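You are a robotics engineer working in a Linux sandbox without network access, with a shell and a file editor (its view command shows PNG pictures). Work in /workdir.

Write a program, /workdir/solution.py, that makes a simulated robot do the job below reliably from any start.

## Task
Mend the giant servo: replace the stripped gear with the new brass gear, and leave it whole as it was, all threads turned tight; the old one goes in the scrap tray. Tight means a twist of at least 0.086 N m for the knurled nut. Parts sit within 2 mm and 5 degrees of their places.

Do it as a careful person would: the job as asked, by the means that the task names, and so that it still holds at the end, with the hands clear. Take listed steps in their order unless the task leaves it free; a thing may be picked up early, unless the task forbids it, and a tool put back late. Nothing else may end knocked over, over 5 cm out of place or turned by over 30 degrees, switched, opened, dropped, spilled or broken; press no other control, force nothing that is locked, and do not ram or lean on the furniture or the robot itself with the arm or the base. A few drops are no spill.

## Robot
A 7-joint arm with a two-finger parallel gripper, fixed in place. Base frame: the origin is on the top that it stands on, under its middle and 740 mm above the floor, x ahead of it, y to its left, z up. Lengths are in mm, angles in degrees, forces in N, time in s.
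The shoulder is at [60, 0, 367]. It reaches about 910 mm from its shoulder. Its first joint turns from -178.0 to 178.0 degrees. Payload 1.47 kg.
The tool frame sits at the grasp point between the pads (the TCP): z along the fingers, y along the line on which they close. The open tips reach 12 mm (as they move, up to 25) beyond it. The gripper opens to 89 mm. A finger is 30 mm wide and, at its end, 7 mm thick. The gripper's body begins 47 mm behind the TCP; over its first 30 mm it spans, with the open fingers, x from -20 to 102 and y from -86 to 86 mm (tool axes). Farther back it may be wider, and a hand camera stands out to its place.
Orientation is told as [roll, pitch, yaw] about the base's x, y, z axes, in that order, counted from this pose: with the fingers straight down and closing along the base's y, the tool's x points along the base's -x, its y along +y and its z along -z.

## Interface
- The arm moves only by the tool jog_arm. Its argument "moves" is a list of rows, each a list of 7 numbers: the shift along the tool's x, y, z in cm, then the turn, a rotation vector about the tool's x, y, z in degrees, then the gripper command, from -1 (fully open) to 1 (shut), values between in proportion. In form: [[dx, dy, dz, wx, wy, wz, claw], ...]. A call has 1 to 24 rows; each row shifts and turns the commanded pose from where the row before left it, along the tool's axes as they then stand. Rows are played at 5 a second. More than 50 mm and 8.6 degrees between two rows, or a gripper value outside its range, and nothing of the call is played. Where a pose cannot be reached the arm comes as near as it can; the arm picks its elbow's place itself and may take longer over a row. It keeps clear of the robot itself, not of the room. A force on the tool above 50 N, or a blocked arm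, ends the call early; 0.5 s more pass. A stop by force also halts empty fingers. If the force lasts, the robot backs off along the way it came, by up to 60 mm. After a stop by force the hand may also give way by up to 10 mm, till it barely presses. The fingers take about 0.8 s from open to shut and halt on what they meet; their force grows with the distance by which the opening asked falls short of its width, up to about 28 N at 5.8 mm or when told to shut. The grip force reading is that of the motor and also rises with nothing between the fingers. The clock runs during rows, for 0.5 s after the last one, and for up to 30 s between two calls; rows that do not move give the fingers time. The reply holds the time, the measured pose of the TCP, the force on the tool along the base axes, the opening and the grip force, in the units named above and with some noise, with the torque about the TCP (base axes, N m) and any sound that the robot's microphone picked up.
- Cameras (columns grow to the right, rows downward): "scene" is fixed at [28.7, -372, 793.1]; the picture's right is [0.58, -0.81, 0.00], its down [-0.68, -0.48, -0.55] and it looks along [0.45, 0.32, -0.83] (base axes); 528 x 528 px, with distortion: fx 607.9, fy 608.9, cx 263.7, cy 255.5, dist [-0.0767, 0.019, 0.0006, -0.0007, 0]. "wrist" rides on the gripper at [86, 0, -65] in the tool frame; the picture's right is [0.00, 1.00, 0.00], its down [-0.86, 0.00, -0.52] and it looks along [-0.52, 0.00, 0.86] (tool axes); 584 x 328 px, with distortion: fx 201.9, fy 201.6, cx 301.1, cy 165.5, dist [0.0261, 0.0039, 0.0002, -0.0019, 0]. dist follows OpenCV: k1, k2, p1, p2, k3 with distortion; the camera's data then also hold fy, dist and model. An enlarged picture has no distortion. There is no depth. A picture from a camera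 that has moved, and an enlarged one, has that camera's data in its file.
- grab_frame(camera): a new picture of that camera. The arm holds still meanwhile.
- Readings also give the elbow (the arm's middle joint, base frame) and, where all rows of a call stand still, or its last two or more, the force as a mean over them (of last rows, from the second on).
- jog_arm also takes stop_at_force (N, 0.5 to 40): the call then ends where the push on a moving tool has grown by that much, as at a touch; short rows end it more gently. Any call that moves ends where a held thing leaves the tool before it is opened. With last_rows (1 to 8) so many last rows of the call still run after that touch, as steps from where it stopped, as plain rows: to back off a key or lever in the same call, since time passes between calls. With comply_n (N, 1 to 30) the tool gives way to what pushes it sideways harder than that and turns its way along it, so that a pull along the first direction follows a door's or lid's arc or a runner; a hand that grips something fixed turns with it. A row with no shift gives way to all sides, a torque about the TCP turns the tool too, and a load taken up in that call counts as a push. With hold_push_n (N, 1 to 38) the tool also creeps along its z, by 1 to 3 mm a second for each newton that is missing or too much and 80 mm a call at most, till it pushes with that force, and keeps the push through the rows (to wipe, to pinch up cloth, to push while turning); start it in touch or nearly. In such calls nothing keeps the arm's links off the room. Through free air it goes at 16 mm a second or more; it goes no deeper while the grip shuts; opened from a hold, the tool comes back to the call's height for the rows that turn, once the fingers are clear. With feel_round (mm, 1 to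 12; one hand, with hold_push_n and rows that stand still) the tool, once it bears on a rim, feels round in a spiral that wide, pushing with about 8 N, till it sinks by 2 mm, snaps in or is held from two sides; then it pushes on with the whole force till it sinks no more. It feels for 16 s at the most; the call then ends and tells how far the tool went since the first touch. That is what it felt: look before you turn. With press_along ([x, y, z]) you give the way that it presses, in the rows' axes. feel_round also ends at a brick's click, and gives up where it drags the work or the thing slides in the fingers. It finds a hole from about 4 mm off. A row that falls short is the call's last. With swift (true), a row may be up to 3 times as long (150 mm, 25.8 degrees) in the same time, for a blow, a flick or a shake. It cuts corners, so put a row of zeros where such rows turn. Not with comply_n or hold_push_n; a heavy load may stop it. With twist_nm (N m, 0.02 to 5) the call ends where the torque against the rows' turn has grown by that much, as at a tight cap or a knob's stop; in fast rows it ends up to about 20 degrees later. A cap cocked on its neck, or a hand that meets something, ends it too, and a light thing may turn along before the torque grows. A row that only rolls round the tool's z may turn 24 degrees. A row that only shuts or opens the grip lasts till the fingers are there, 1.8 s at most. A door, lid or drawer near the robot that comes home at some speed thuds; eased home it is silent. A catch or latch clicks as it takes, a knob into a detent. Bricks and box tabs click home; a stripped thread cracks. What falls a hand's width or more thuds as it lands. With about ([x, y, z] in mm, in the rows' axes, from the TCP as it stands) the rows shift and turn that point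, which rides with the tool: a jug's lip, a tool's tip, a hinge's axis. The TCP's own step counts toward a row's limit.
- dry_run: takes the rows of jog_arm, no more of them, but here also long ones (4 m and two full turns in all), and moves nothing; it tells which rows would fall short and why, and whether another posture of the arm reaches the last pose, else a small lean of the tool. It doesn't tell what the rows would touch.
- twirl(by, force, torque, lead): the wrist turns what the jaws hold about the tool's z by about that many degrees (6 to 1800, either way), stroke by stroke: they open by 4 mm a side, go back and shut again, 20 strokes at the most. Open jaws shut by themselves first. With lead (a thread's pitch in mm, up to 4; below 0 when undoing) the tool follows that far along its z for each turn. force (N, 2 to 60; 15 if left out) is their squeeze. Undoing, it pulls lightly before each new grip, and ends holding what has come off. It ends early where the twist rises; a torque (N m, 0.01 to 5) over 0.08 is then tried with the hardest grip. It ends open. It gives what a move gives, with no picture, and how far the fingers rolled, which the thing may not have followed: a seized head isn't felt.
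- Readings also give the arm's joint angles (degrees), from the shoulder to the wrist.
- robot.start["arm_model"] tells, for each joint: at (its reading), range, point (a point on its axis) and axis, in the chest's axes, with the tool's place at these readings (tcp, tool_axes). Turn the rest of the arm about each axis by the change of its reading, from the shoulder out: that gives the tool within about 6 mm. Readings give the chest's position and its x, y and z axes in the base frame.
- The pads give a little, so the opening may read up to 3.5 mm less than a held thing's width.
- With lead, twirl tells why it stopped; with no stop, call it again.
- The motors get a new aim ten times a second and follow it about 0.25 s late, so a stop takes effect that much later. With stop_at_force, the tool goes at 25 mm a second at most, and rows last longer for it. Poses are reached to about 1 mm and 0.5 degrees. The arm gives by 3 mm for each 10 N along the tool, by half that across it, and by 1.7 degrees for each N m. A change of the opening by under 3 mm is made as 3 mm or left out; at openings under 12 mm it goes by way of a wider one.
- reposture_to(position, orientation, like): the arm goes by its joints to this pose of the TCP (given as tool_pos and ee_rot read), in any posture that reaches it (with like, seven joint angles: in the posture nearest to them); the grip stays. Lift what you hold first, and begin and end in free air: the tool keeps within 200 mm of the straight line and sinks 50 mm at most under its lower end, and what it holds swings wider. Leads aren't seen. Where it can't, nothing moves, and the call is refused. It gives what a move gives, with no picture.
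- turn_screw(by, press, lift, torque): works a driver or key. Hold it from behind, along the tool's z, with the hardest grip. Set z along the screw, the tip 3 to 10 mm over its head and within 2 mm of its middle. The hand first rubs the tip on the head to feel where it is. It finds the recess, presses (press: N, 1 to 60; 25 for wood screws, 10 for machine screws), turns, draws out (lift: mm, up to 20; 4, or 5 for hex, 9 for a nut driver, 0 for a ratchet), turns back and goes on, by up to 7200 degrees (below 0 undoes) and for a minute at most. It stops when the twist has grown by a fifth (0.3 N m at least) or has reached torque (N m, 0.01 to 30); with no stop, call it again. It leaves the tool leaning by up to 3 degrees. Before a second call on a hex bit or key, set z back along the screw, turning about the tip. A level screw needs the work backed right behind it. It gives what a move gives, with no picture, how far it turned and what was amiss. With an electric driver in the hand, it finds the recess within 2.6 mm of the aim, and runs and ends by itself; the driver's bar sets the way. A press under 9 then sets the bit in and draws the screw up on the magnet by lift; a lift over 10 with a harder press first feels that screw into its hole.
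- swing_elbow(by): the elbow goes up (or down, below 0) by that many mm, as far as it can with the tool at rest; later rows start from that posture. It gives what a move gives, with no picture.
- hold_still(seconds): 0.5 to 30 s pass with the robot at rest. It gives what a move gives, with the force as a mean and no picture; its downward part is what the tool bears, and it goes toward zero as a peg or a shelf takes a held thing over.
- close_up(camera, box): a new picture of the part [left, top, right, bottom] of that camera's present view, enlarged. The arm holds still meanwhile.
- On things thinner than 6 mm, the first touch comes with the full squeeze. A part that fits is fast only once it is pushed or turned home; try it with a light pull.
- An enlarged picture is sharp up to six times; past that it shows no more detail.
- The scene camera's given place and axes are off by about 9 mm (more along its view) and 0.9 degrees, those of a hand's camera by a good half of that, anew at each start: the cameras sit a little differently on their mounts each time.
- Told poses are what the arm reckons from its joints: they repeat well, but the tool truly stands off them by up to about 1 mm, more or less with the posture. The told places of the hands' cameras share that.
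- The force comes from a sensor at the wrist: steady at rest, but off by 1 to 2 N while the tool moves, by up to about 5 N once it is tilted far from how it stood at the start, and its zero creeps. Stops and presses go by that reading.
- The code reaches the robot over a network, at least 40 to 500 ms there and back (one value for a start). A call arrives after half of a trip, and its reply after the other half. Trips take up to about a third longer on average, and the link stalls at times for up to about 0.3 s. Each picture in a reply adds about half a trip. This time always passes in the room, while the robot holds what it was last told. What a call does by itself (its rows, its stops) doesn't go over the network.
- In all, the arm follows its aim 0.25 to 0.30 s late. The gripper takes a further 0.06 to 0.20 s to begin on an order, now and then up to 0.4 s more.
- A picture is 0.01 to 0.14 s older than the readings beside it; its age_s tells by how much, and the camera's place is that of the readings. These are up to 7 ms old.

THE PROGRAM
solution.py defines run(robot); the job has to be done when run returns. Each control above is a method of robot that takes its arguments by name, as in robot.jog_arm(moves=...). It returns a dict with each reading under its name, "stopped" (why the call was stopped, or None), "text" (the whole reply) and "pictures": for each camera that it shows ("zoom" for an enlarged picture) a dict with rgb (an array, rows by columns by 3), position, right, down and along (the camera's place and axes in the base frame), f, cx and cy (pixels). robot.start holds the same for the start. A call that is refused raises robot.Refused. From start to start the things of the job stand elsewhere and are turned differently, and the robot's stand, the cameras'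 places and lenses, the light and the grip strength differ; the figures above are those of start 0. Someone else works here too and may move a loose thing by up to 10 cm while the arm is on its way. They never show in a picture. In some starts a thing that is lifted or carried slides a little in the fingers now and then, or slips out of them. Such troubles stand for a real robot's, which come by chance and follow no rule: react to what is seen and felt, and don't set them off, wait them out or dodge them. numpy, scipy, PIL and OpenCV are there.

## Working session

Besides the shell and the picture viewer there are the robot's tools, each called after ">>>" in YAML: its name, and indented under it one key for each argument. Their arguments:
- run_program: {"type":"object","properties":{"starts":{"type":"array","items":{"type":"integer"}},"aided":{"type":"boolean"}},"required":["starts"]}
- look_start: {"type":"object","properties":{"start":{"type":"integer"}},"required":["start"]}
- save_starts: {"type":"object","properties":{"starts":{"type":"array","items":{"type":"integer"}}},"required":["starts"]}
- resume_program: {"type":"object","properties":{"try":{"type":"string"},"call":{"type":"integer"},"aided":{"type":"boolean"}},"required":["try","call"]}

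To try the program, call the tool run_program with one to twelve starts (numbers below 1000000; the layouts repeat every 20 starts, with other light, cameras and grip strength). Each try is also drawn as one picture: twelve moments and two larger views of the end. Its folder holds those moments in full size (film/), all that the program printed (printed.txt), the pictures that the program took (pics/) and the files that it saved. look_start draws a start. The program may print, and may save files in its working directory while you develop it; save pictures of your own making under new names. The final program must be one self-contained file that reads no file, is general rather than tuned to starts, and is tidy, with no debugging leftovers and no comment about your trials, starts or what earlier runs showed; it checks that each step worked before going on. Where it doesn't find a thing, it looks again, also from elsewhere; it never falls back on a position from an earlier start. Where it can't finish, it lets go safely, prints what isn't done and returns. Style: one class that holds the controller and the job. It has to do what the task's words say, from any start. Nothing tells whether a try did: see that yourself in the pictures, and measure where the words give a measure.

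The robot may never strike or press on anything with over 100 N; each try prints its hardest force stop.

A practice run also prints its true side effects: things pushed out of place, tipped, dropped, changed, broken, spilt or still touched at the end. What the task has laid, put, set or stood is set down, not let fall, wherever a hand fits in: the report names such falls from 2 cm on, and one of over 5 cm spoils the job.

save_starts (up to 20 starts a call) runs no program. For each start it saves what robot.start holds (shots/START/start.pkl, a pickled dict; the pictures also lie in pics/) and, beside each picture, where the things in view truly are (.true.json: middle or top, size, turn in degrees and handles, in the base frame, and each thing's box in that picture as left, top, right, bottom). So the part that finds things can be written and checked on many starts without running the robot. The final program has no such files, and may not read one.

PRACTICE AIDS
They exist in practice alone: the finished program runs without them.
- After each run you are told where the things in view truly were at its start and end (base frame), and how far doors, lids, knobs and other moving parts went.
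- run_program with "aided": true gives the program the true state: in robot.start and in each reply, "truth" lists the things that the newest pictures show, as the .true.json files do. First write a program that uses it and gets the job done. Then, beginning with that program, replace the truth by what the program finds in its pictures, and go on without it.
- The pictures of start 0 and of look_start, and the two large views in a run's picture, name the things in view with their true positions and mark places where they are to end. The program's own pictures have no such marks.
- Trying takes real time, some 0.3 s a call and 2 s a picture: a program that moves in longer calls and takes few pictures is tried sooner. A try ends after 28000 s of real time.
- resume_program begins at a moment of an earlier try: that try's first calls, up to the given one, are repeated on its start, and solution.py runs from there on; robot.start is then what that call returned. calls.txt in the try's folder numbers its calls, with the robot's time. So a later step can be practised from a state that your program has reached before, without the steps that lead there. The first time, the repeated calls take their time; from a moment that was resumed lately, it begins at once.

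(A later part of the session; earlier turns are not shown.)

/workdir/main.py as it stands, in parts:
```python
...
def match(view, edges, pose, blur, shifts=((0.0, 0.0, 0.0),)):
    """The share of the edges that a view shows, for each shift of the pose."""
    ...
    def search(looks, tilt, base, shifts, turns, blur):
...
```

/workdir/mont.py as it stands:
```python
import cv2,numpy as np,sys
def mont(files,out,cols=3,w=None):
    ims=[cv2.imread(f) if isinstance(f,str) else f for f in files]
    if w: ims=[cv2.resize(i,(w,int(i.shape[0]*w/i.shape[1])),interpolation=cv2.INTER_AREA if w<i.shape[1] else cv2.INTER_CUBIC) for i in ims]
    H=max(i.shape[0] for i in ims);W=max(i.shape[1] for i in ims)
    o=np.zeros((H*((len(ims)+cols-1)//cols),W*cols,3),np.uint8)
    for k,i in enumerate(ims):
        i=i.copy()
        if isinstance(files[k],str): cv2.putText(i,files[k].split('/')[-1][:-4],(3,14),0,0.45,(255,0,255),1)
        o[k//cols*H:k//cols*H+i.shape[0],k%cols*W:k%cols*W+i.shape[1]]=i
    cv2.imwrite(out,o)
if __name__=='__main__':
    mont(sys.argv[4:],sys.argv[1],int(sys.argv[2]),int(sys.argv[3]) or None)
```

```bash
cd /workdir; sed -n 420,760p main.py
```

```text
    def emptied(self):
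        return 'left the tool' in (self.reply['stopped'] or '')

    def lose(self):
        """The part has left the pads: note where, and get the fingers clear of it."""
        part, pose = self.part, self.tool @ self.held
        self.poses[part.name] = upright(*pose[:2, 3], 0, yaw_of(pose))
        self.let_go(part)
        self.rise_to(max(CRUISE, self.tool[2, 3]), 10)
        raise RuntimeError(f'the {part.name} slipped out of the fingers')

    def rest(self):
        self.take(self.robot.hold_still(seconds=0.5))

    def set_jaws(self, gap):
        self.claw = float(np.clip(1 - 2 * gap / JAW_TRAVEL, -1, 1))

    def grip(self, gap):
        self.set_jaws(gap)
        self.jog([np.zeros(6)])

    def wrist_angle(self):
        return self.reply['joint angles'][6]

    def move(self, goal, step=40.0, **options):
        """Go straight to a pose, rolling whichever way the wrist allows; false if stopped."""
        start, change = self.tool, inv(self.tool) @ goal
        swing = wrap(np.degrees(np.arctan2(goal[1, 3], goal[0, 3]) - np.arctan2(start[1, 3], start[0, 3])))
        roll = yaw_of(change)
        if abs(self.wrist_angle() + swing + roll) > 180:
            roll -= 360 * np.sign(self.wrist_angle() + swing + roll)
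        lean = turn_of(upright(0, 0, 0, -roll) @ change)
        count = int(max(norm(change[:3, 3]) / step, (abs(roll) + norm(lean)) / 8.4)) + 1
        way = [frame(share * change[:3, 3], (0, 0, share * roll)) @ frame(turn=share * lean)
               for share in np.linspace(0, 1, count + 1)]
        steps = [inv(before) @ after for before, after in zip(way, way[1:])]
        if self.jog([(*row[:3, 3], *turn_of(row)) for row in steps], **options):
            return True
        return self.emptied() and self.move(goal, step, **options)

    def rise_to(self, height, step=30.0, **options):
        return self.move(raised(self.tool, height - self.tool[2, 3]), step, **options)

    def travel(self, goal):
        """Go to a pose by way of a safe height."""
        level = max(CRUISE, goal[2, 3])
        if self.tool[2, 3] < CRUISE - 5:
            self.rise_to(CRUISE)
        self.move(raised(goal, level - goal[2, 3]))
        if goal[2, 3] < level:
            self.move(goal, 25)

    def roll(self, angle, step=23.0, **options):
        """Turn about the tool's own axis; false if stopped."""
        count = int(abs(angle) / step) + 1
        return self.jog([(0, 0, 0, 0, 0, angle / count)] * count, **options)

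    # ------------------------------------------------------------------------------ looking

    def wide(self):
        return new_view(self.robot.grab_frame(camera='wrist')['pictures']['wrist'], self.correction)

    def zoom(self, point, half):
        """An enlarged wrist view that shows at least half (mm) on all sides of a point."""
        self.camera.pose = self.tool @ self.mount @ self.correction
        size = np.array(self.camera.light.shape[1::-1], float)
        box = size * np.clip(half * scale_at(self.camera, point) / size[1], 1 / 12, 0.49)
        middle = np.clip(project(self.camera, point), box, size - box)
        reply = self.robot.close_up(camera='wrist', box=[float(v) for v in (*(middle - box), *(middle + box))])
        return new_view(reply['pictures']['zoom'], self.correction)

    def horn_guesses(self):
        """Places where the horn may be, the likeliest first; then more, as the wrist camera looks round."""
        start = raised(self.tool, max(0, HIGH + 50 - self.tool[2, 3]))
        views = [new_view(self.robot.start['pictures'][name], np.eye(4)) for name in ('scene', 'wrist')]
        for wrist in (0, 120, -120, None):
            spots = sorted((spot for view in views for spot in red_spots(view)), key=lambda spot: -spot[0])
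            yield from (place for _, place in spots[:3])
            if wrist is not None:
                self.move(start, 20, stop_at_force=10)
                self.roll(wrist - self.wrist_angle(), 8, stop_at_force=10)
                views = [new_view(self.robot.grab_frame(camera='scene')['pictures']['scene'], np.eye(4)), self.wide()]

    def find_servo(self):
        """Find the horn, then the way that the servo's housing lies under it."""
        for x, y, _ in self.horn_guesses():
            facing = np.degrees(np.arctan2(y, x)) + 180
            yaw = facing + np.clip(wrap(yaw_of(self.tool) - facing), -150, 150)
            self.move(hand_at(x, y, HIGH, yaw), 20, stop_at_force=10)
            view = self.zoom(np.array([x, y, 82]), 40)
            spots = [place for _, place in red_spots(view) if norm(place[:2] - (x, y)) < 45] or [(x, y, 80)]
            sights = [on_level(view, project(view, spots[0]), 80 + lift) for lift in spread(24, 6)]
            horn, score = max((locate(view, HORN, upright(*(sight - [0, 0, 6])), 7) for sight in sights),
                              key=lambda entry: entry[1])
            note('horn', horn, score)  # DEV
            if score < SURE:
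                continue
            horn, _ = refine(view, HORN, horn, (0, 1, 2, 5))
            self.calibrate([(view, horn, 0.6)])
            x, y = self.poses[HORN.name][:2, 3]
            self.servo, score = locate(self.zoom(np.array([x, y, 40]), 85), HOUSING, upright(x, y, 0), 3)
            note('housing', self.servo, score)  # DEV
            if score > 0.25:
                return view, horn
        raise RuntimeError('the servo was not found')

    def calibrate(self, sightings):
        """Fit the camera's true mounting and the horn's place to sightings: (view, horn as seen, its doubt)."""
        holes = np.c_[HORN_HOLES, np.full(12, HORN.height)]
        pixels = [project(view, apply(horn, holes)) for view, horn, _ in sightings]

        def errors(values):
            model = apply(upright(*values[6:8], HORN.seat[2], values[8]), holes)
            terms = [values[:3] / 5, values[3:6] / 0.8]
            for (view, _, doubt), seen in zip(sightings, pixels):
                trial = Record(**{**vars(view), 'pose': view.told @ frame(values[:3], values[3:6])})
                off = (on_level(trial, seen, model[0, 2]) - model)[:, :2]
                terms += [off.mean(0) / doubt, (off - off.mean(0)).ravel() * 2 / doubt]
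            return np.concatenate(terms)

        last = sightings[-1][1]
        values = least_squares(errors, [0] * 6 + [*last[:2, 3], yaw_of(last)]).x
        note('calib', values, norm(errors(values)))  # DEV
        self.correction = frame(values[:3], values[3:6])
        self.poses[HORN.name] = upright(*values[6:8], HORN.seat[2], values[8])

    def align(self, stations):
        """Fit the camera's told mounting and the bias of the readings to pairs of tool and camera poses."""
        rows = np.vstack([np.c_[tool[:3, :3], np.eye(3, 2)] for tool, _ in stations])
        values = np.linalg.lstsq(rows, np.hstack([(told - tool)[:3, 3] for tool, told in stations]), rcond=None)[0]
        turns = Rotation.from_matrix([(inv(tool) @ told)[:3, :3] for tool, told in stations])
        self.mount = frame(values[:3], turns.mean().as_rotvec(degrees=True))
        self.bias = frame((*values[3:], 0))
        self.tool = self.bias @ self.tool
        note('align', values)  # DEV

    def work_yaw(self):
        """The hand's yaw at the servo: jaws across the housing, wrist near the middle of its range."""
        outward = self.servo[:2, 0] @ self.servo[:2, 3] > 0
        return yaw_of(self.servo) + 180 * outward

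    def get_bearings(self):
        """Find the servo, survey the table round it and calibrate the camera on the horn's holes."""
        sightings, stations = [(*self.find_servo(), 0.6)], []
        for wrist in np.sign(self.wrist_angle()) * np.array([120, -120, 0]):
            self.roll(wrist - self.wrist_angle())
            self.survey.append(self.wide())
        for height, roll, doubt in ((175, 0, 0.3), (118, 0, 0.15), (118, 100, 0.1), (118, -200, 0.1), (118, 100, 0.15)):
            horn = self.poses[HORN.name]
            if roll:
                self.roll(roll)
            else:
                self.move(hand_at(*horn[:2, 3], height, self.work_yaw()), 30)
            self.rest()
            reach = 18 if len(sightings) < 2 else 7
            view = self.zoom(apply(horn, (0, 0, 8)), 17 + reach)
            stations.append((self.tool, view.told))
            seen, score = locate(view, HORN, horn, reach, (-8, -4, 0, 4, 8), 4)
            note('sight', seen, score)  # DEV
            if score > SURE:
                sightings.append((view, refine(view, HORN, seen, range(6))[0], doubt))
                self.calibrate(sightings)
        if len(sightings) < 5:
            raise RuntimeError('the horn could not be measured')
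        self.align(stations)
        for view in self.survey:
            view.pose = view.told @ self.correction
        post = self.poses[HORN.name][:2, 3]
        self.servo = upright(*post, 0, yaw_of(self.servo))
        outward = abs(wrap(self.work_yaw() - yaw_of(self.servo))) > 90
        tab = upright(53.5, 0, 34.5) if outward else upright(-21.5, 0, 34.5, 180)
        near = self.zoom(apply(self.servo @ tab, (0, 0, 0)), 22)
        self.move(hand_at(*post, 175, self.work_yaw()))
        housing, score = refine(self.zoom(apply(self.servo, (16, 0, 50)), 70), HOUSING, self.servo, (0, 1, 5))
        self.servo = upright(*post, 0, yaw_of(housing))
        note('servo', self.servo, score)  # DEV
        tab, score = locate(near, TAB, self.servo @ tab, 3)
        self.tab = inv(self.servo) @ tab
        note('tab', self.tab, score)  # DEV
        self.seats[HORN.name] = inv(self.servo) @ self.poses[HORN.name]
        self.poses = {part.name: self.home(part) for part in PARTS if part is not BRASS}
        around = apply(self.servo, np.c_[polar(np.repeat([70, 95, 120], 36), np.arange(108) * 10), np.zeros(108)])
        colours = np.vstack([sample(view.light, project(view, around)) for view in self.survey])
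        self.table = np.median(colours[colours[:, 1] > np.percentile(colours[:, 1], 40)], 0)
        spots = sorted((spot for view in self.survey for spot in self.spots(view, BRASS)), key=lambda spot: -spot[0])
        note('table', self.table, 'brass spots', *[np.array([s, *p]) for s, p in spots[:6]])  # DEV
        if spots:
            self.poses[BRASS.name] = upright(*spots[0][1], 0)

    def resight(self):
        """Renew the servo's place by its landmark, since the arm's reckoning shifts with its posture."""
        tab = self.servo @ self.tab
        seen, score = locate(self.zoom(tab[:3, 3], 22), TAB, tab, 2.5)
        note('resight', (seen - tab)[:2, 3], score)  # DEV
        if score > SURE:
            self.servo = seen @ inv(self.tab)

    def home(self, part):
        return self.servo @ self.seats[part.name]

    # ---------------------------------------------------------------------------- the table

    def against_table(self, view):
        """Each pixel's red and blue tint and brightness, less the table's."""
        light = cv2.GaussianBlur(view.light, (0, 0), 0.8) - self.table
        return np.dstack([tint(light), light[..., 1]]).astype(np.float32)

    def bare(self, view):
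        """1 where a view shows the bare table."""
        if 'bare' not in view.fields:
            colour = self.against_table(view)
            mask = (abs(colour[..., :2]) < (0.08, 0.11)).all(2) & (colour[..., 2] > -1.0)
            mask = cv2.morphologyEx(mask.astype(np.float32), cv2.MORPH_CLOSE, disc(1))
            view.fields['bare'] = cv2.morphologyEx(mask, cv2.MORPH_OPEN, disc(2))
        return view.fields['bare']

    def unseen(self, views, points):
        """The share of each row of points behind which none of the views shows the table."""
        return 1 - np.max([sample(self.bare(view), project(view, points)) for view in views], 0).mean(-1)

    def top_view(self, view, image, z):
        """An image of a view laid out on the height z, 1.5 mm to the pixel, and each pixel's place."""
        steps = spread(450, 1.5)
        places = (self.servo[:3, 3] + grid(steps, steps, [z])).reshape(len(steps), len(steps), 3)
        return sample(image, project(view, places)), places

    def find_oblong(self, view, thing):
        """The pose of the tray or the pin board, known by its colour and size; None if it is not in full view."""
        colour, places = self.top_view(view, self.against_table(view), thing.level)
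        mask = ((colour[..., :2] > thing.low) & (colour[..., :2] < thing.high)).all(2) & (colour[..., 2] > -1.5)
        mask = cv2.morphologyEx(mask.astype(np.uint8), cv2.MORPH_OPEN, disc(2))
        for contour in cv2.findContours(mask, cv2.RETR_EXTERNAL, cv2.CHAIN_APPROX_SIMPLE)[0]:
            centre, size, yaw = cv2.minAreaRect(places[contour[:, 0, 1], contour[:, 0, 0], :2].astype(np.float32))
            if max(abs(np.sort(size)[::-1] - thing.size)) < 16:
                return upright(*centre, thing.floor, yaw + 90 * (size[0] < size[1]))
        return None

    def spots(self, view, part):
        """Patches of a part's colour and size in a wide view, as (likeness, place)."""
        colour, places = self.top_view(view, self.against_table(view), 0.7 * part.height)
        like = np.minimum(colour @ np.float32(part.colour) / norm(part.colour) ** 2, 1.2).astype(np.float32)
        like = cv2.morphologyEx(like, cv2.MORPH_TOPHAT, disc(part.width * 0.75))
        like = cv2.GaussianBlur(cv2.morphologyEx(like, cv2.MORPH_OPEN, disc(part.width / 7)), (0, 0), part.width / 8)
        peaks = (like == cv2.dilate(like, disc(12))) & (like > 0.2)
        around = np.c_[polar(part.radius + 25, np.arange(0, 360, 15)), np.zeros(24)]
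        others = [pose[:2, 3] for name, pose in self.poses.items() if name != part.name and pose[2, 3] < 20]
        found = []
        for place, likeness in zip(places[peaks], like[peaks]):
            if any(norm(place[:2] - other) < 14 for other in others) or inside(self.servo, SERVO_BOXES[1], place):
                continue
            if self.unseen(self.survey + [view], place + [0, 0, 100] + around) < 0.7:
                found.append((likeness * (1.4 - self.unseen([view], place + around)), place[:2]))
        return sorted(found, key=lambda spot: -spot[0])

    def crowding(self, part, places, yaw, views, pins=None):
        """How ill the hand fits, open for a part, at each of these places; 0 where all is known to be free."""
        fingers, body = (apply(hand_at(0, 0, 0, yaw), points) + places[:, None] for points in hand_points(part.width + 12))
        points = np.concatenate([fingers, body], 1)
        boxes = [(self.servo, box) for box in SERVO_BOXES]
        for other in PARTS:
            if other is not part and other.name in self.poses and self.poses[other.name][2, 3] < 20:
                half = np.array([other.radius, other.width / 2, 0])
                boxes.append((self.poses[other.name] @ frame((*other.grip[:2], 0)), (-half, half + [0, 0, other.height])))
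        if pins is not None:
            boxes += [(pins @ frame((x, 0, 0)), ((-4, -4, 0), (4, 4, 9))) for x in (-60, -20, 20, 60)]
        hits = sum(inside(pose, box, points, 1.0).sum(1) for pose, box in boxes)
        return np.sqrt(hits) + 2 * self.unseen(views, fingers) + 3 * self.unseen(self.survey + views, body)

    def look_over(self, x, y, ahead=0.0):
        """Bring the hand over a place, or ahead of it so that the camera is, with room for the gripper."""
        yaws = yaw_of(self.tool) + np.array([0, 45, -45, 90, -90, 135, -135, 180])
        hands = [hand_at(x, y, CRUISE, yaw) @ frame((-ahead, 0, 0)) for yaw in yaws]
        costs = [self.unseen(self.survey, apply(hand, hand_points(0)[1])) + 0.02 * k for k, hand in enumerate(hands)]
        self.travel(hands[np.argmin(costs)])

    # -------------------------------------------------------------------------------- parts

    def guesses(self, part):
        """Where a part was last seen; then what wide views from several places suggest."""
        if part.name in self.poses:
            yield self.poses[part.name]
        last = self.poses.pop(part.name, self.servo)[:2, 3]
        tried = []
        for x, y, turn in ((*last, 0), (*self.servo[:2, 3], 90), (*self.servo[:2, 3], -90), (*self.servo[:2, 3], 180)):
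            self.rise_to(HIGH)
            self.move(hand_at(x, y, HIGH, self.work_yaw() + turn) @ frame((-40, 0, 0)))
            spots = self.spots(self.wide(), part)
            spots.sort(key=lambda spot: -spot[0] / (1 + (norm(spot[1] - last) / 180) ** 2))
            note('spots', *[np.array([s, *p]) for s, p in spots[:6]])  # DEV
            for _, place in spots[:3]:
                if all(norm(place - other) > 10 for other in tried):
                    tried.append(place)
                    yield upright(*place, 0) @ frame(np.multiply(part.grip, [-1, -1, 0]))

    def on_servo(self, part, pose):
        return norm(pose[:2, 3] - self.home(part)[:2, 3]) < 5 and pose[2, 3] > part.seat[2] - 3

    def see_on_servo(self, part):
        """The pose of a part on its pin or post, seen from where the hand is; None if it is not there."""
        home = self.home(part)
        view = self.zoom(apply(home, (*part.grip[:2], 0.7 * part.height)), part.radius + 7)
        pose, score = locate(view, part, home, 0.6, np.arange(-1, 6, 0.4), min(3, part.period) if part is COVER else 180)
        note('on servo', part.name, pose, score, 'rel', inv(home) @ pose)  # DEV
        return pose if score > LIKELY else None

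    def find(self, part):
        """The pose of a part, with the hand left over it."""
        for guess in self.guesses(part):
            middle = apply(guess, (*part.grip[:2], 0))
            if self.on_servo(part, guess):
                self.travel(hand_at(*middle[:2], max(CRUISE - 12, middle[2] + part.height + 35), self.work_yaw()))
                self.resight()
                pose = self.see_on_servo(part)
                if pose is not None:
                    return pose
                continue
            self.look_over(*middle[:2])
            view = self.zoom(middle + [0, 0, part.height / 2], part.radius + 14)
            pose, score = locate(view, part, upright(*guess[:2, 3], 0, yaw_of(guess)), 36 if part is COVER else 13, (0, 7))
            note('find', part.name, pose, score)  # DEV
            if score > SURE:
                self.overhead = view
                return pose
        raise RuntimeError(f'the {part.name} was not found')

    def plan_grasp(self, part, pose):
        """For a part on the table: its pose on what it stands on, and the hand's yaw with the most room."""
        view = self.wide()
        board, tray = self.find_oblong(view, BOARD), self.find_oblong(view, TRAY)
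        level = 6 * inside(self.servo, PLATE_BOX, (*pose[:2, 3], 0))
        for stand, thing in ((board, BOARD), (tray, TRAY)):
            if stand is not None and (abs(apply(inv(stand), pose[:3, 3])[:2]) < np.divide(thing.size, 2)).all():
                level = thing.floor
        pose = upright(*on_level(self.overhead, project(self.overhead, apply(pose, (0, 0, part.height))),
                                 level + part.height)[:2], level, yaw_of(pose))
        outline_points = apply(pose, np.vstack([ring(part.width / 2 + 2, z, 3)[:, 0] for z in (0, part.height)]))
        cv2.fillConvexPoly(self.bare(view), cv2.convexHull(project(view, outline_points).astype(np.int32)), 1.0)
        matched = yaw_of(pose) + self.work_yaw() - yaw_of(self.home(part))
        place = apply(pose, [part.grip])

        def cost(yaw):
```

```bash
cd /workdir; sed -n 760,1060p main.py; cat dev.py xrun.py d1.py build.sh lg.sh
```

```text
        def cost(yaw):
            return (self.crowding(part, place, yaw, [view], board)[0] + abs(wrap(yaw - yaw_of(self.tool))) / 900
                    + abs(wrap(yaw - matched, part.period or 1)) / 300
                    + sum(norm(at - place[0]) < 6 and abs(wrap(yaw - turn, 180)) < 25 for at, turn in self.blocked))

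        yaw = min(matched + np.arange(0, 360, 180 if part is COVER else 6), key=cost)
        note('plan', pose, 'board', board, 'tray', tray, 'yaw', wrap(yaw), 'cost', cost(yaw))  # DEV
        return pose, yaw

    def pick(self, part):
        """Find a part, grip it and lift it."""
        note('=== pick', part.name)  # DEV
        self.set_jaws(part.width + 12)
        pose, yaw = self.find(part), self.work_yaw()
        fitted = self.on_servo(part, pose)
        if fitted:
            pose = upright(*self.home(part)[:2, 3], max(part.seat[2], pose[2, 3] - 1), yaw_of(pose))
        else:
            pose, yaw = self.plan_grasp(part, pose)
            self.poses[part.name] = pose
            x, y, _ = apply(pose, part.grip)
            self.travel(hand_at(x, y, pose[2, 3] + part.height + 38, yaw))
            view = self.zoom(np.array([x, y, pose[2, 3] + 0.7 * part.height]), part.radius + 7)
            pose, score = locate(view, part, pose, 4, swing=6)
            note('near', pose, score)  # DEV
            if score < SURE:
                raise RuntimeError(f'the {part.name} is not where it was seen')
        self.poses[part.name] = pose
        if fitted and (part is OUTPUT or part is STRIPPED):
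            self.seats[part.name] = upright(*part.seat, yaw_of(pose) - yaw_of(self.servo))
            self.seats[BRASS.name] = self.seats[STRIPPED.name]
        goal = hand_at(*apply(pose, part.grip), yaw)
        reached = self.move(raised(goal, 6), 5, stop_at_force=4) and self.move(goal, 3, stop_at_force=4)
        if reached:
            self.grip(0)
        if not reached or abs(self.reply['finger_gap'] - part.width) > 3:
            self.blocked.append((goal[:3, 3], yaw))
            self.let_go(part)
            raise RuntimeError(f'the {part.name} could not be gripped')
        if fitted and part is NUT:
            pose = raised(self.home(NUT), self.unscrew(pose[2, 3] - part.seat[2]))
        self.part, self.held = part, inv(self.tool) @ pose
        self.taught = self.tool if fitted else None  # DEV
        self.held[1, 3] = 0
        self.rise_to(self.tool[2, 3] + (part.entry + 3 if fitted else 12), 6)
        self.rise_to(CRUISE)
        self.inspect(part)

    def inspect(self, part):
        """Measure how the part sits in the fingers."""
        view = self.zoom(apply(self.tool @ self.held, (*part.grip[:2], 0.7 * part.height)), part.radius + 8)
        tool = view.told @ inv(self.mount)
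        pose, score = locate(view, part, tool @ self.held, 7, swing=4 if part is COVER else 180)
        slid, better = refine(view, part, pose, range(6))
        note('in hand', part.name, 'was', self.held[:3, 3], 'now', (inv(tool) @ pose)[:3, 3], 'yaw', yaw_of(pose) - yaw_of(tool @ self.held), score, 'full', (inv(tool) @ slid)[:3, 3], turn_of(inv(tool) @ slid @ inv(inv(tool) @ pose)), better)  # DEV
        if better > score + 0.12:
            pose, score = slid, better
        if score > SURE:
            self.held = inv(tool) @ pose
        if getattr(self, 'taught', None) is not None: note('taught', part.name, inv(self.home(part)) @ self.taught @ self.held); self.taught = None  # DEV
        return score > SURE

    def set_down(self, part, hand, level):
        """Lower the held part until it stands on this level, and let go."""
        self.travel(hand)
        self.inspect(part)
        landing = self.tool[2, 3] + level - (self.tool @ self.held)[2, 3]
        if self.rise_to(landing + 6, 5, stop_at_force=4):
            self.rise_to(landing - 8, 1.6, stop_at_force=2.5)
        pose = self.tool @ self.held
        note('set down', pose)  # DEV
        self.poses[part.name] = upright(*pose[:2, 3], level, yaw_of(pose))
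        self.let_go(part)
        self.rise_to(CRUISE)

    def let_go(self, part):
        self.part = None
        self.grip(part.width + 12)

    def free_spot(self, part, views):
        """The best hand pose for laying a part down, as far as these views show, and what speaks against it."""
        places = apply(self.servo, grid(spread(180, 12) + 16, spread(180, 12), [part.grip[2]]))
        patch = np.c_[polar(np.repeat(np.linspace(0, part.radius + 22, 5), 24), np.arange(120) * 15), np.zeros(120)]
        ground = places[:, None] * [1, 1, 0]
        faults = 20 * self.unseen(views, ground + patch) + (abs(norm(places[:, :2], axis=1) - 470) > 175)
        for other in PARTS:
            if other is not part and other.name in self.poses and self.poses[other.name][2, 3] < 20:
                middle = apply(self.poses[other.name], other.grip)
                faults += norm((places - middle)[:, :2], axis=1) < part.radius + other.radius + 32
        liking = (norm((places - self.servo[:3, 3])[:, :2], axis=1) + norm((places - self.tool[:3, 3])[:, :2], axis=1)) / 800
        liking += self.unseen(self.survey, ground + patch * 70 / (part.radius + 22))
        options = []
        for turn in (0, 90, -90):
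            yaw = self.work_yaw() + turn
            fault = faults + self.crowding(part, places, yaw, views)
            best = np.argmin(fault + liking)
            options.append((fault[best] + liking[best] + abs(turn) / 400, fault[best], hand_at(*places[best, :2], CRUISE, yaw)))
        _, fault, hand = min(options, key=lambda option: option[0])
        note('spot', hand, fault)  # DEV
        return hand, fault

    def park(self, part):
        """Lay the held part on a free patch of the table, which is looked at first."""
        hand, _ = self.free_spot(part, self.survey)
        for _ in range(3):
            self.travel(hand @ frame((-40, 0, 0)))
            hand, fault = self.free_spot(part, [self.wide()])
            if fault < 0.5:
                break
        self.set_down(part, hand, 0)

    def find_tray(self):
        """The tray's pose, seen from right over it."""
        views = [self.wide()] + self.survey[::-1]
        for turn in (0, 90, -90, 180, None):
            for tray in (self.find_oblong(view, TRAY) for view in views):
                if tray is not None:
                    self.look_over(*tray[:2, 3], 40)
                    view = self.wide()
                    seen = self.find_oblong(view, TRAY)
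                    note('tray', tray, seen)  # DEV
                    if seen is not None:
                        return seen, view
                    break
            if turn is not None:
                self.rise_to(HIGH)
                self.move(hand_at(*self.servo[:2, 3], HIGH, self.work_yaw() + turn))
                views = [self.wide()]
        raise RuntimeError('the scrap tray was not found')

    def scrap(self, part):
        """Set the held part down in the tray and see that it lies there."""
        tray, view = self.find_tray()
        place = np.array([[*tray[:2, 3], TRAY.floor + part.grip[2]]])
        yaw = min(yaw_of(self.tool) + np.arange(0, 360, 15), key=lambda yaw: (
            self.crowding(part, place, yaw, [view])[0] + abs(wrap(yaw - yaw_of(self.tool))) / 900))
        self.set_down(part, hand_at(*tray[:2, 3], CRUISE, yaw), TRAY.floor)
        pose = self.find(part)
        tray, _ = self.find_tray()
        if (abs(apply(inv(tray), pose[:3, 3])[:2]) > np.divide(TRAY.size, 2)).any():
            raise RuntimeError(f'the {part.name} is not in the tray')

    # ------------------------------------------------------------------------------ fitting

    def fitting_pose(self, part):
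        """The tool pose that puts the held part in its place, with the hand as near its usual yaw as may be."""
        home = self.home(part)
        spare = wrap(self.work_yaw() - yaw_of(home @ inv(self.held)))
        if part is HORN:
            spare = spare - np.clip(spare, -110, 110)
        turn = part.period * round(spare / part.period) if 0 < part.period < 360 else spare * (part.period == 0)
        return home @ upright(0, 0, THREAD_START * (part is NUT), turn) @ inv(self.held)

    def lower_onto(self, part, aside):
        """Lower the held part onto its pin or post, feeling for it where it catches; true once it is down."""
        goal = frame((*aside, 0)) @ self.fitting_pose(part)
        entry = part.entry - THREAD_START * (part is NUT)
        for lift in (5, 3, 2, 1.5, 1):
            if not self.move(raised(goal, entry + lift), 5, stop_at_force=4):
                break
            self.rest()
            if lift < 3 and norm((self.tool - goal)[:2, 3]) < 0.4:
                break
        note('aim', (self.tool - goal)[:3, 3], 'yaw', yaw_of(self.tool) - yaw_of(goal))  # DEV
        for attempt in range(4):
            self.rise_to(goal[2, 3] - 2, 1.8, stop_at_force=5 if attempt else 3)
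            left = self.tool[2, 3] - goal[2, 3]
            note('down', (self.tool - goal)[:3, 3])  # DEV
            if left > entry + 3 or norm((self.tool - goal)[:2, 3]) > 3:
                break
            if left < (3.6 if part is COVER else 1.2):
                return True
            self.jog([np.zeros(6)] * 8, hold_push_n=5, feel_round=2 + attempt)
        return False

    def fit(self, part):
        """Put the held part in its place on the servo, and see that it sits there."""
        for aside in polar(np.array([0, 0, 1.3, 1.3, 1.3]), np.arange(5) * 120):
            self.travel(raised(self.fitting_pose(part), 108 - part.seat[2] - THREAD_START * (part is NUT)))
            self.resight()
            self.inspect(part)
            if self.lower_onto(part, aside):
                break
            self.rise_to(self.tool[2, 3] + 20, 6)
        else:
            self.park(part)
            raise RuntimeError(f'the {part.name} did not go on')
        self.part, self.poses[part.name] = None, self.home(part)
        if part is NUT:
            self.tighten()
        self.let_go(part)
        self.rise_to(max(CRUISE - 12, part.seat[2] + part.height + 35))
        pose = self.see_on_servo(part)
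        if part is COVER and pose is not None and pose[2, 3] < part.seat[2] + 4.5:
            self.press_cover()
        elif pose is None or pose[2, 3] > part.seat[2] + 2.5:
            raise RuntimeError(f'the {part.name} is not seated')

    def press_cover(self):
        """Press on the cover's top with both fingertips until it snaps home."""
        self.set_jaws(17)
        for along in (16, 20, 12):
            above = hand_at(*apply(self.servo, (along, 0, 72 + FINGER_REACH + 6)), self.work_yaw())
            self.move(raised(above, 22))
            self.move(above, 5, stop_at_force=4)
            self.rise_to(above[2, 3] - 12, 1.5, stop_at_force=3)
            for force in (14, 22, 30, 37):
                if 'snap' not in self.sounds:
                    self.jog([np.zeros(6)] * 8, hold_push_n=force, comply_n=2)
            self.rise_to(self.tool[2, 3] + 12, 3)
            self.rise_to(CRUISE - 12)
            if 'snap' in self.sounds:
                return
        raise RuntimeError('the gear cover did not snap home')

    # ------------------------------------------------------------------------------ the nut

    def regrip(self, wrist, lift):
        """Take the nut anew, with the wrist at this angle, where it stands so far over its seat."""
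        self.grip(NUT.width + 9)
        self.roll(wrist - self.wrist_angle())
        self.move(hand_at(*self.servo[:2, 3], NUT.seat[2] + NUT.grip[2] + lift, yaw_of(self.tool)))
        self.grip(0)

    def comes_free(self):
        """Whether a light pull lifts the nut; if not, the hand goes back down."""
        height = self.tool[2, 3]
        if self.rise_to(height + 6, 1.2, stop_at_force=4):
            return True
        self.rise_to(height)
        return False

    def unscrew(self, lift):
        """Undo the gripped nut, which stands so far over its seat, and draw it off; gives its new lift."""
        for _ in range(14):
            height = self.tool[2, 3]
            if lift > THREAD_START - 0.8 and self.comes_free():
                return THREAD_START + self.tool[2, 3] - height
            if self.wrist_angle() < -60:
                self.regrip(STROKE, lift)
            turn = self.wrist_angle() + STROKE
            self.roll(-turn)
            lift = min(THREAD_START, lift + PITCH * turn / 360)
        self.let_go(NUT)
        raise RuntimeError('the nut did not come off')

    def tighten(self):
        """Screw the gripped nut down, then wring it until the jaws slip, and measure the twist."""
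        lift = THREAD_START
        for _ in range(14):
            turn = STROKE - self.wrist_angle()
            if not self.roll(turn, 20, twist_nm=0.07):
                self.regrip(-70, lift)
                idle, twists = self.reply['wrist_torque'][2], []
                for _ in range(14):
                    self.roll(9, 5)
                    twists.append(self.reply['wrist_torque'][2] - max(0, idle))
                note('twists', np.array(twists), idle)  # DEV
                if sorted(twists)[-2] > 1.25 * TIGHT:
                    return
            else:
                lift = max(0, lift - PITCH * turn / 360)
            self.regrip(-STROKE, lift)
        self.let_go(NUT)
        raise RuntimeError('the nut did not come tight')

    # ------------------------------------------------------------------------------ the job

    def shift(self, part, deliver):
        """Pick a part up and deliver it, beginning anew whenever a check fails."""
        for _ in range(TRIES):
            self.sounds = ''
            try:
                if self.part is None:
                    self.pick(part)
                return deliver(part)
            except RuntimeError as setback:
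                note('SETBACK', setback)  # DEV
                print(f'{setback}; trying again')
        raise RuntimeError(f'the {part.name} could not be brought to its place')

    def mend(self):
        self.get_bearings()
        for part in (NUT, HORN, COVER, OUTPUT):
            self.shift(part, self.park)
        self.shift(STRIPPED, self.scrap)
        for part in (BRASS, OUTPUT, COVER, HORN, NUT):
            self.shift(part, self.fit)
        self.rise_to(CRUISE + 60)

    def finish(self):
        """Do the job; if it cannot be done, lay down what is held and say what is left."""
        try:
            self.mend()
            print('The servo is mended.')
        except RuntimeError as failure:
            note('GAVE UP', failure)  # DEV
            print(f'Not done: {failure}.')


import time as _time
_T0 = _time.time()
def _fmt(a):
    if isinstance(a, np.ndarray) and a.shape == (4, 4):
        return '[%.2f %.2f %.2f | %.1f t%.1f]' % (*a[:3, 3], yaw_of(a), tilt_of(a))
    if isinstance(a, np.ndarray):
        return str(np.round(a, 2).tolist())
    if isinstance(a, (float, np.floating)):
        return '%.3f' % a
    return str(a)
def note(*a):
    with open('log.txt', 'a') as f:
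        print(*map(_fmt, a), file=f)
class Spy:
    def __init__(s, r):
        s._r = r; s.start = r.start; s.Refused = r.Refused; s.n = 0; s.truth = {}; s.see(r.start)
    def see(s, r):
        for t in r.get('truth') or []:
            if 'centre' in t:
                k = (t['centre'], t['yaw'], t['tilt'])
                if s.truth.get(t['name'], {}).get('k') != k:
                    note('        T', t['name'], *k)
                s.truth[t['name']] = dict(t, k=k)
    def __getattr__(s, name):
        def call(**kw):
            r = getattr(s._r, name)(**kw); s.n += 1
            if 'tool_pos' in r and name not in ('grab_frame',):
                ex = {k: v for k, v in r.items() if k in ('heard', 'the tool went since the first touch', 'fingers rolled')}
                o = {k: v for k, v in kw.items() if k != 'moves'}
                note('    #%d' % s.n, r['time'], name[:3], len(kw.get('moves', ())), o or '', r['tool_pos'], r['ee_rot'], 'F', r.get('mean force', r['wrist_force']), 'Tz', r['wrist_torque'][2],
                     'gap', r['finger_gap'], r['finger_force'], 'J7', r['joint angles'][6], ex or '', (r['stopped'] or '')[:110], 'SHORT' if 'short' in r['text'] else '')
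            else:
                note('    #%d' % s.n, name, kw.get('camera', ''), 'real %.0f' % (_time.time() - _T0), r['text'][:300] if name == 'dry_run' else '')
            s.see(r)
            return r
        return call

def run(robot):
    ServoMender(Spy(robot)).finish()

TRUE = {'horn': 'round servo horn'}
def truth_of(m, part):
    return m.robot.truth[TRUE.get(part.name, part.name)]

def spill(m, part, rng, lean):
    hand, _ = m.free_spot(part, m.survey)
    x, y = hand[:2, 3]
    yaw = yaw_of(m.servo) - 90
    m.travel(hand_at(x, y, CRUISE, yaw))
    if lean:
        m.move(hand_at(x, y, 165, yaw))
        m.move(m.tool @ frame(turn=(0, lean, 0)))
        m.part = None; m.grip(70)
        m.rest()
        m.move(hand_at(x, y, 165, yaw))
    else:
        m.part = None
        m.set_jaws(70)
        m.jog([(*polar(14, rng.uniform(0, 360)), 0, 0, 0, 5)] * 3)
    m.rest(); m.rest()

def run(robot):
    m = ServoMender(Spy(robot)); rng = np.random.default_rng(int(abs(m.tool[:3, 3]).sum() * 1000) + int(m.camera.light.sum()))
    m.get_bearings()
    for part in (NUT, HORN, COVER, OUTPUT, STRIPPED, BRASS):
        for lean in (0, rng.uniform(45, 75), rng.uniform(60, 85)):
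            try:
                m.pick(part)
            except RuntimeError as e:
                note('SETBACK', e); break
            spill(m, part, rng, lean)
            m.rise_to(HIGH); m.wide()
            t = truth_of(m, part); c = np.array(t['centre'], float)
            note('dropped', part.name, lean, c, t['tilt'], t.get('size'))
            if c[2] < -5 or norm(c[:2]) > 740 or norm(c[:2]) < 230:
                m.poses.pop(part.name, None); break
            m.poses[part.name] = upright(*c[:2], 0, t['yaw']) @ frame(np.multiply(part.grip, [-1, -1, 0]))
            if t['tilt'] > 5:
                m.set_jaws(part.width + 12)
                m.look_over(*c[:2])
                for k in range(2):
                    m.zoom(c, part.radius + 14)
                    note('sample', part.name, c, t['tilt'], t['yaw'])
                    if k == 0:
                        m.wide()
                        m.roll(-100 * np.sign(m.wrist_angle()))
                break
# build.sh [driver]  -> solution.py with dev logging;  build.sh final -> clean file
if [ "$1" = final ]; then grep -v '# DEV$' main.py > solution.py; else cat main.py dev.py ${1:-xrun.py} > solution.py; fi
python3 -m py_compile solution.py
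# lg.sh run_start [grep -v pattern]
grep -v 'T leaflet\|T small\|T pin\|T motor' runs/$1/log.txt | sed -e 's/\([0-9]\)00 /\1 /g' -e 's/stopped in row/row/' -e 's/the force on the tool changed by as much as was asked.*/FORCE/' -e "s/'stop_at_force'/saf/" | cut -c1-${2:-230}
```

```bash
cd /workdir; ls runs | tr '\n' ' ' | cut -c1-1500; echo; grep -B3 'SETBACK.*slipped' runs/*/log.txt | grep -v '^--' | grep 'left the tool\|SETBACK' | cut -c1-210 | head -40
```

```text
002_start12 003_start12 004_start12 005_start12 006_start12 007_start12 008_start12 009_start12 010_start12 011_start12 012_start12 013_start12 015_start12 016_start12 017_start12 018_start0 018_start16 018_start17 018_start2 019_start0 019_start1 019_start2 019_start3 019_start4 019_start5 020_start0 020_start10 020_start11 020_start13 020_start14 020_start17 020_start18 020_start3 020_start6 020_start7 020_start8 020_start9 021_start0 022_start1 022_start11 022_start13 022_start14 022_start18 022_start19 022_start2 022_start4 022_start5 022_start6 022_start8 022_start9 023_start4 024_start13 025_start13 025_start15 025_start20 025_start23 025_start27 025_start30 025_start32 025_start36 025_start37 025_start4 026_start40 026_start41 026_start42 026_start43 026_start44 026_start45 026_start46 026_start47 026_start48 026_start49 026_start51 026_start56 

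runs/020_start10/log.txt-    #142 203.900 jog 6  [506.1, 70.8, 140.2] [0.2, -0.1, 179.4] F [0.0, 0.1, 0.0] Tz 0.020 gap 0.000 20.500 J7 -22.500 {'heard': 'thud'} stopped in row 4: the held thing left the tool; 
runs/020_start10/log.txt:SETBACK the stripped gear slipped out of the fingers
runs/020_start10/log.txt-    #163 231.000 jog 24  [526.4, 34.8, 139.1] [0.3, 0.0, -128.6] F [-0.1, -0.2, 0.0] Tz 0.010 gap 0.000 22.700 J7 -73.200 {'heard': 'thud'} stopped in row 6: the held thing left the too
runs/020_start10/log.txt:SETBACK the stripped gear slipped out of the fingers
runs/020_start13/log.txt-    #125 200.400 jog 11  [65.2, -534.1, 139.2] [0.2, 0.0, -179.2] F [-0.4, 0.3, -0.3] Tz 0.020 gap 0.000 21.800 J7 -63.100 {'heard': 'thud'} stopped in row 11: the held thing left the t
runs/020_start13/log.txt:SETBACK the output gear slipped out of the fingers
runs/022_start18/log.txt:SETBACK the knurled nut slipped out of the fingers
runs/022_start2/log.txt:SETBACK the brass gear slipped out of the fingers
runs/025_start32/log.txt:SETBACK the stripped gear slipped out of the fingers
```

View /workdir/start0/pics/000_scene.png

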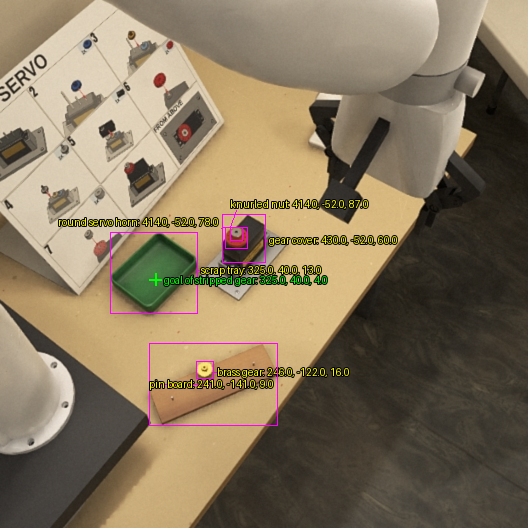

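```bash
cd /workdir; cat > slips.py <<'EOF'
import re,glob,sys,numpy as np
for f in sorted(glob.glob('runs/%s*/log.txt'%(sys.argv[1] if len(sys.argv)>1 else ''))):
    L=open(f).read().split('\n'); servo=None
    for i,l in enumerate(L):
        m=re.match(r'servo \[(\S+) (\S+) \S+ \| (\S+)',l)
        if m: servo=np.array(list(map(float,m.groups())))
        if 'SETBACK' in l and 'slipped' in l:
            calls=[x for x in L[max(0,i-14):i] if x.startswith('    #') and ' jog ' in x]
            k=[j for j,x in enumerate(calls) if 'left the tool' in x or 'gap 0.0' in x]
            if not k: print(f,l); continue
            x=calls[k[0]]; p=np.array(eval(re.search(r'\[[^\]]*\]',x).group(0)))
            d=p[:2]-servo[:2]; a=np.radians(servo[2]); r=[d@[np.cos(a),np.sin(a)],d@[-np.sin(a),np.cos(a)]]
            print(f[5:-8],l[8:28],'rel',np.round(r),'z',p[2],re.sub(r'\[.*J7','',x.strip())[:110])
EOF
python3 slips.py; grep -il 'slip' runs/*/printed.txt | wc -l; ls runs/025_start32; cat runs/025_start32/printed.txt | head -20
```

```text
020_start10 the stripped gear sl rel [ -9. 123.] z 140.2 #142 203.900 jog 6   -22.500 {'heard': 'thud'} stopped in row 4: the held thing left the tool; the commanded p
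020_start10 the stripped gear sl rel [12. 87.] z 139.1 #163 231.000 jog 24   -73.200 {'heard': 'thud'} stopped in row 6: the held thing left the tool; the commanded 
020_start13 the output gear slip rel [-79.  19.] z 139.2 #125 200.400 jog 11   -63.100 {'heard': 'thud'} stopped in row 11: the held thing left the tool; the commanded
022_start18 the knurled nut slip rel [10.  8.] z 135.3 #340 624.500 jog 4   -15.900 {'heard': 'thud'} stopped in row 4: the held thing left the tool; the commanded p
022_start2 the brass gear slipp rel [-156.   77.] z 134.6 #169 257.100 jog 4   121.800  stopped in row 4: the held thing left the tool; the commanded pose is now the me
025_start32 the stripped gear sl rel [-26. 201.] z 134.2 #155 244.200 jog 6   -0.400 {'heard': 'thud'} stopped in row 6: the held thing left the tool; the commanded po
6
calls.txt
film
film.png
log.txt
pics
printed.txt
solution.py
the stripped gear slipped out of the fingers; trying again
the stripped gear could not be gripped; trying again
the stripped gear could not be gripped; trying again
the stripped gear could not be gripped; trying again
the stripped gear could not be gripped; trying again
the stripped gear could not be gripped; trying again
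Not done: the stripped gear could not be brought to its place.
```

```bash
cd /workdir; ls shots/0 shots/0/pics 2>/dev/null | head; python3 mont.py my/all20.png 5 330 $(for i in $(seq 0 19); do ls shots/$i/pics/*scene.png 2>/dev/null || ls shots/$i/*scene*.png; done)
```

```text
shots/0:
pics
start.pkl

shots/0/pics:
000_scene.json
000_scene.png
000_scene.true.json
000_wrist.json
000_wrist.png
```

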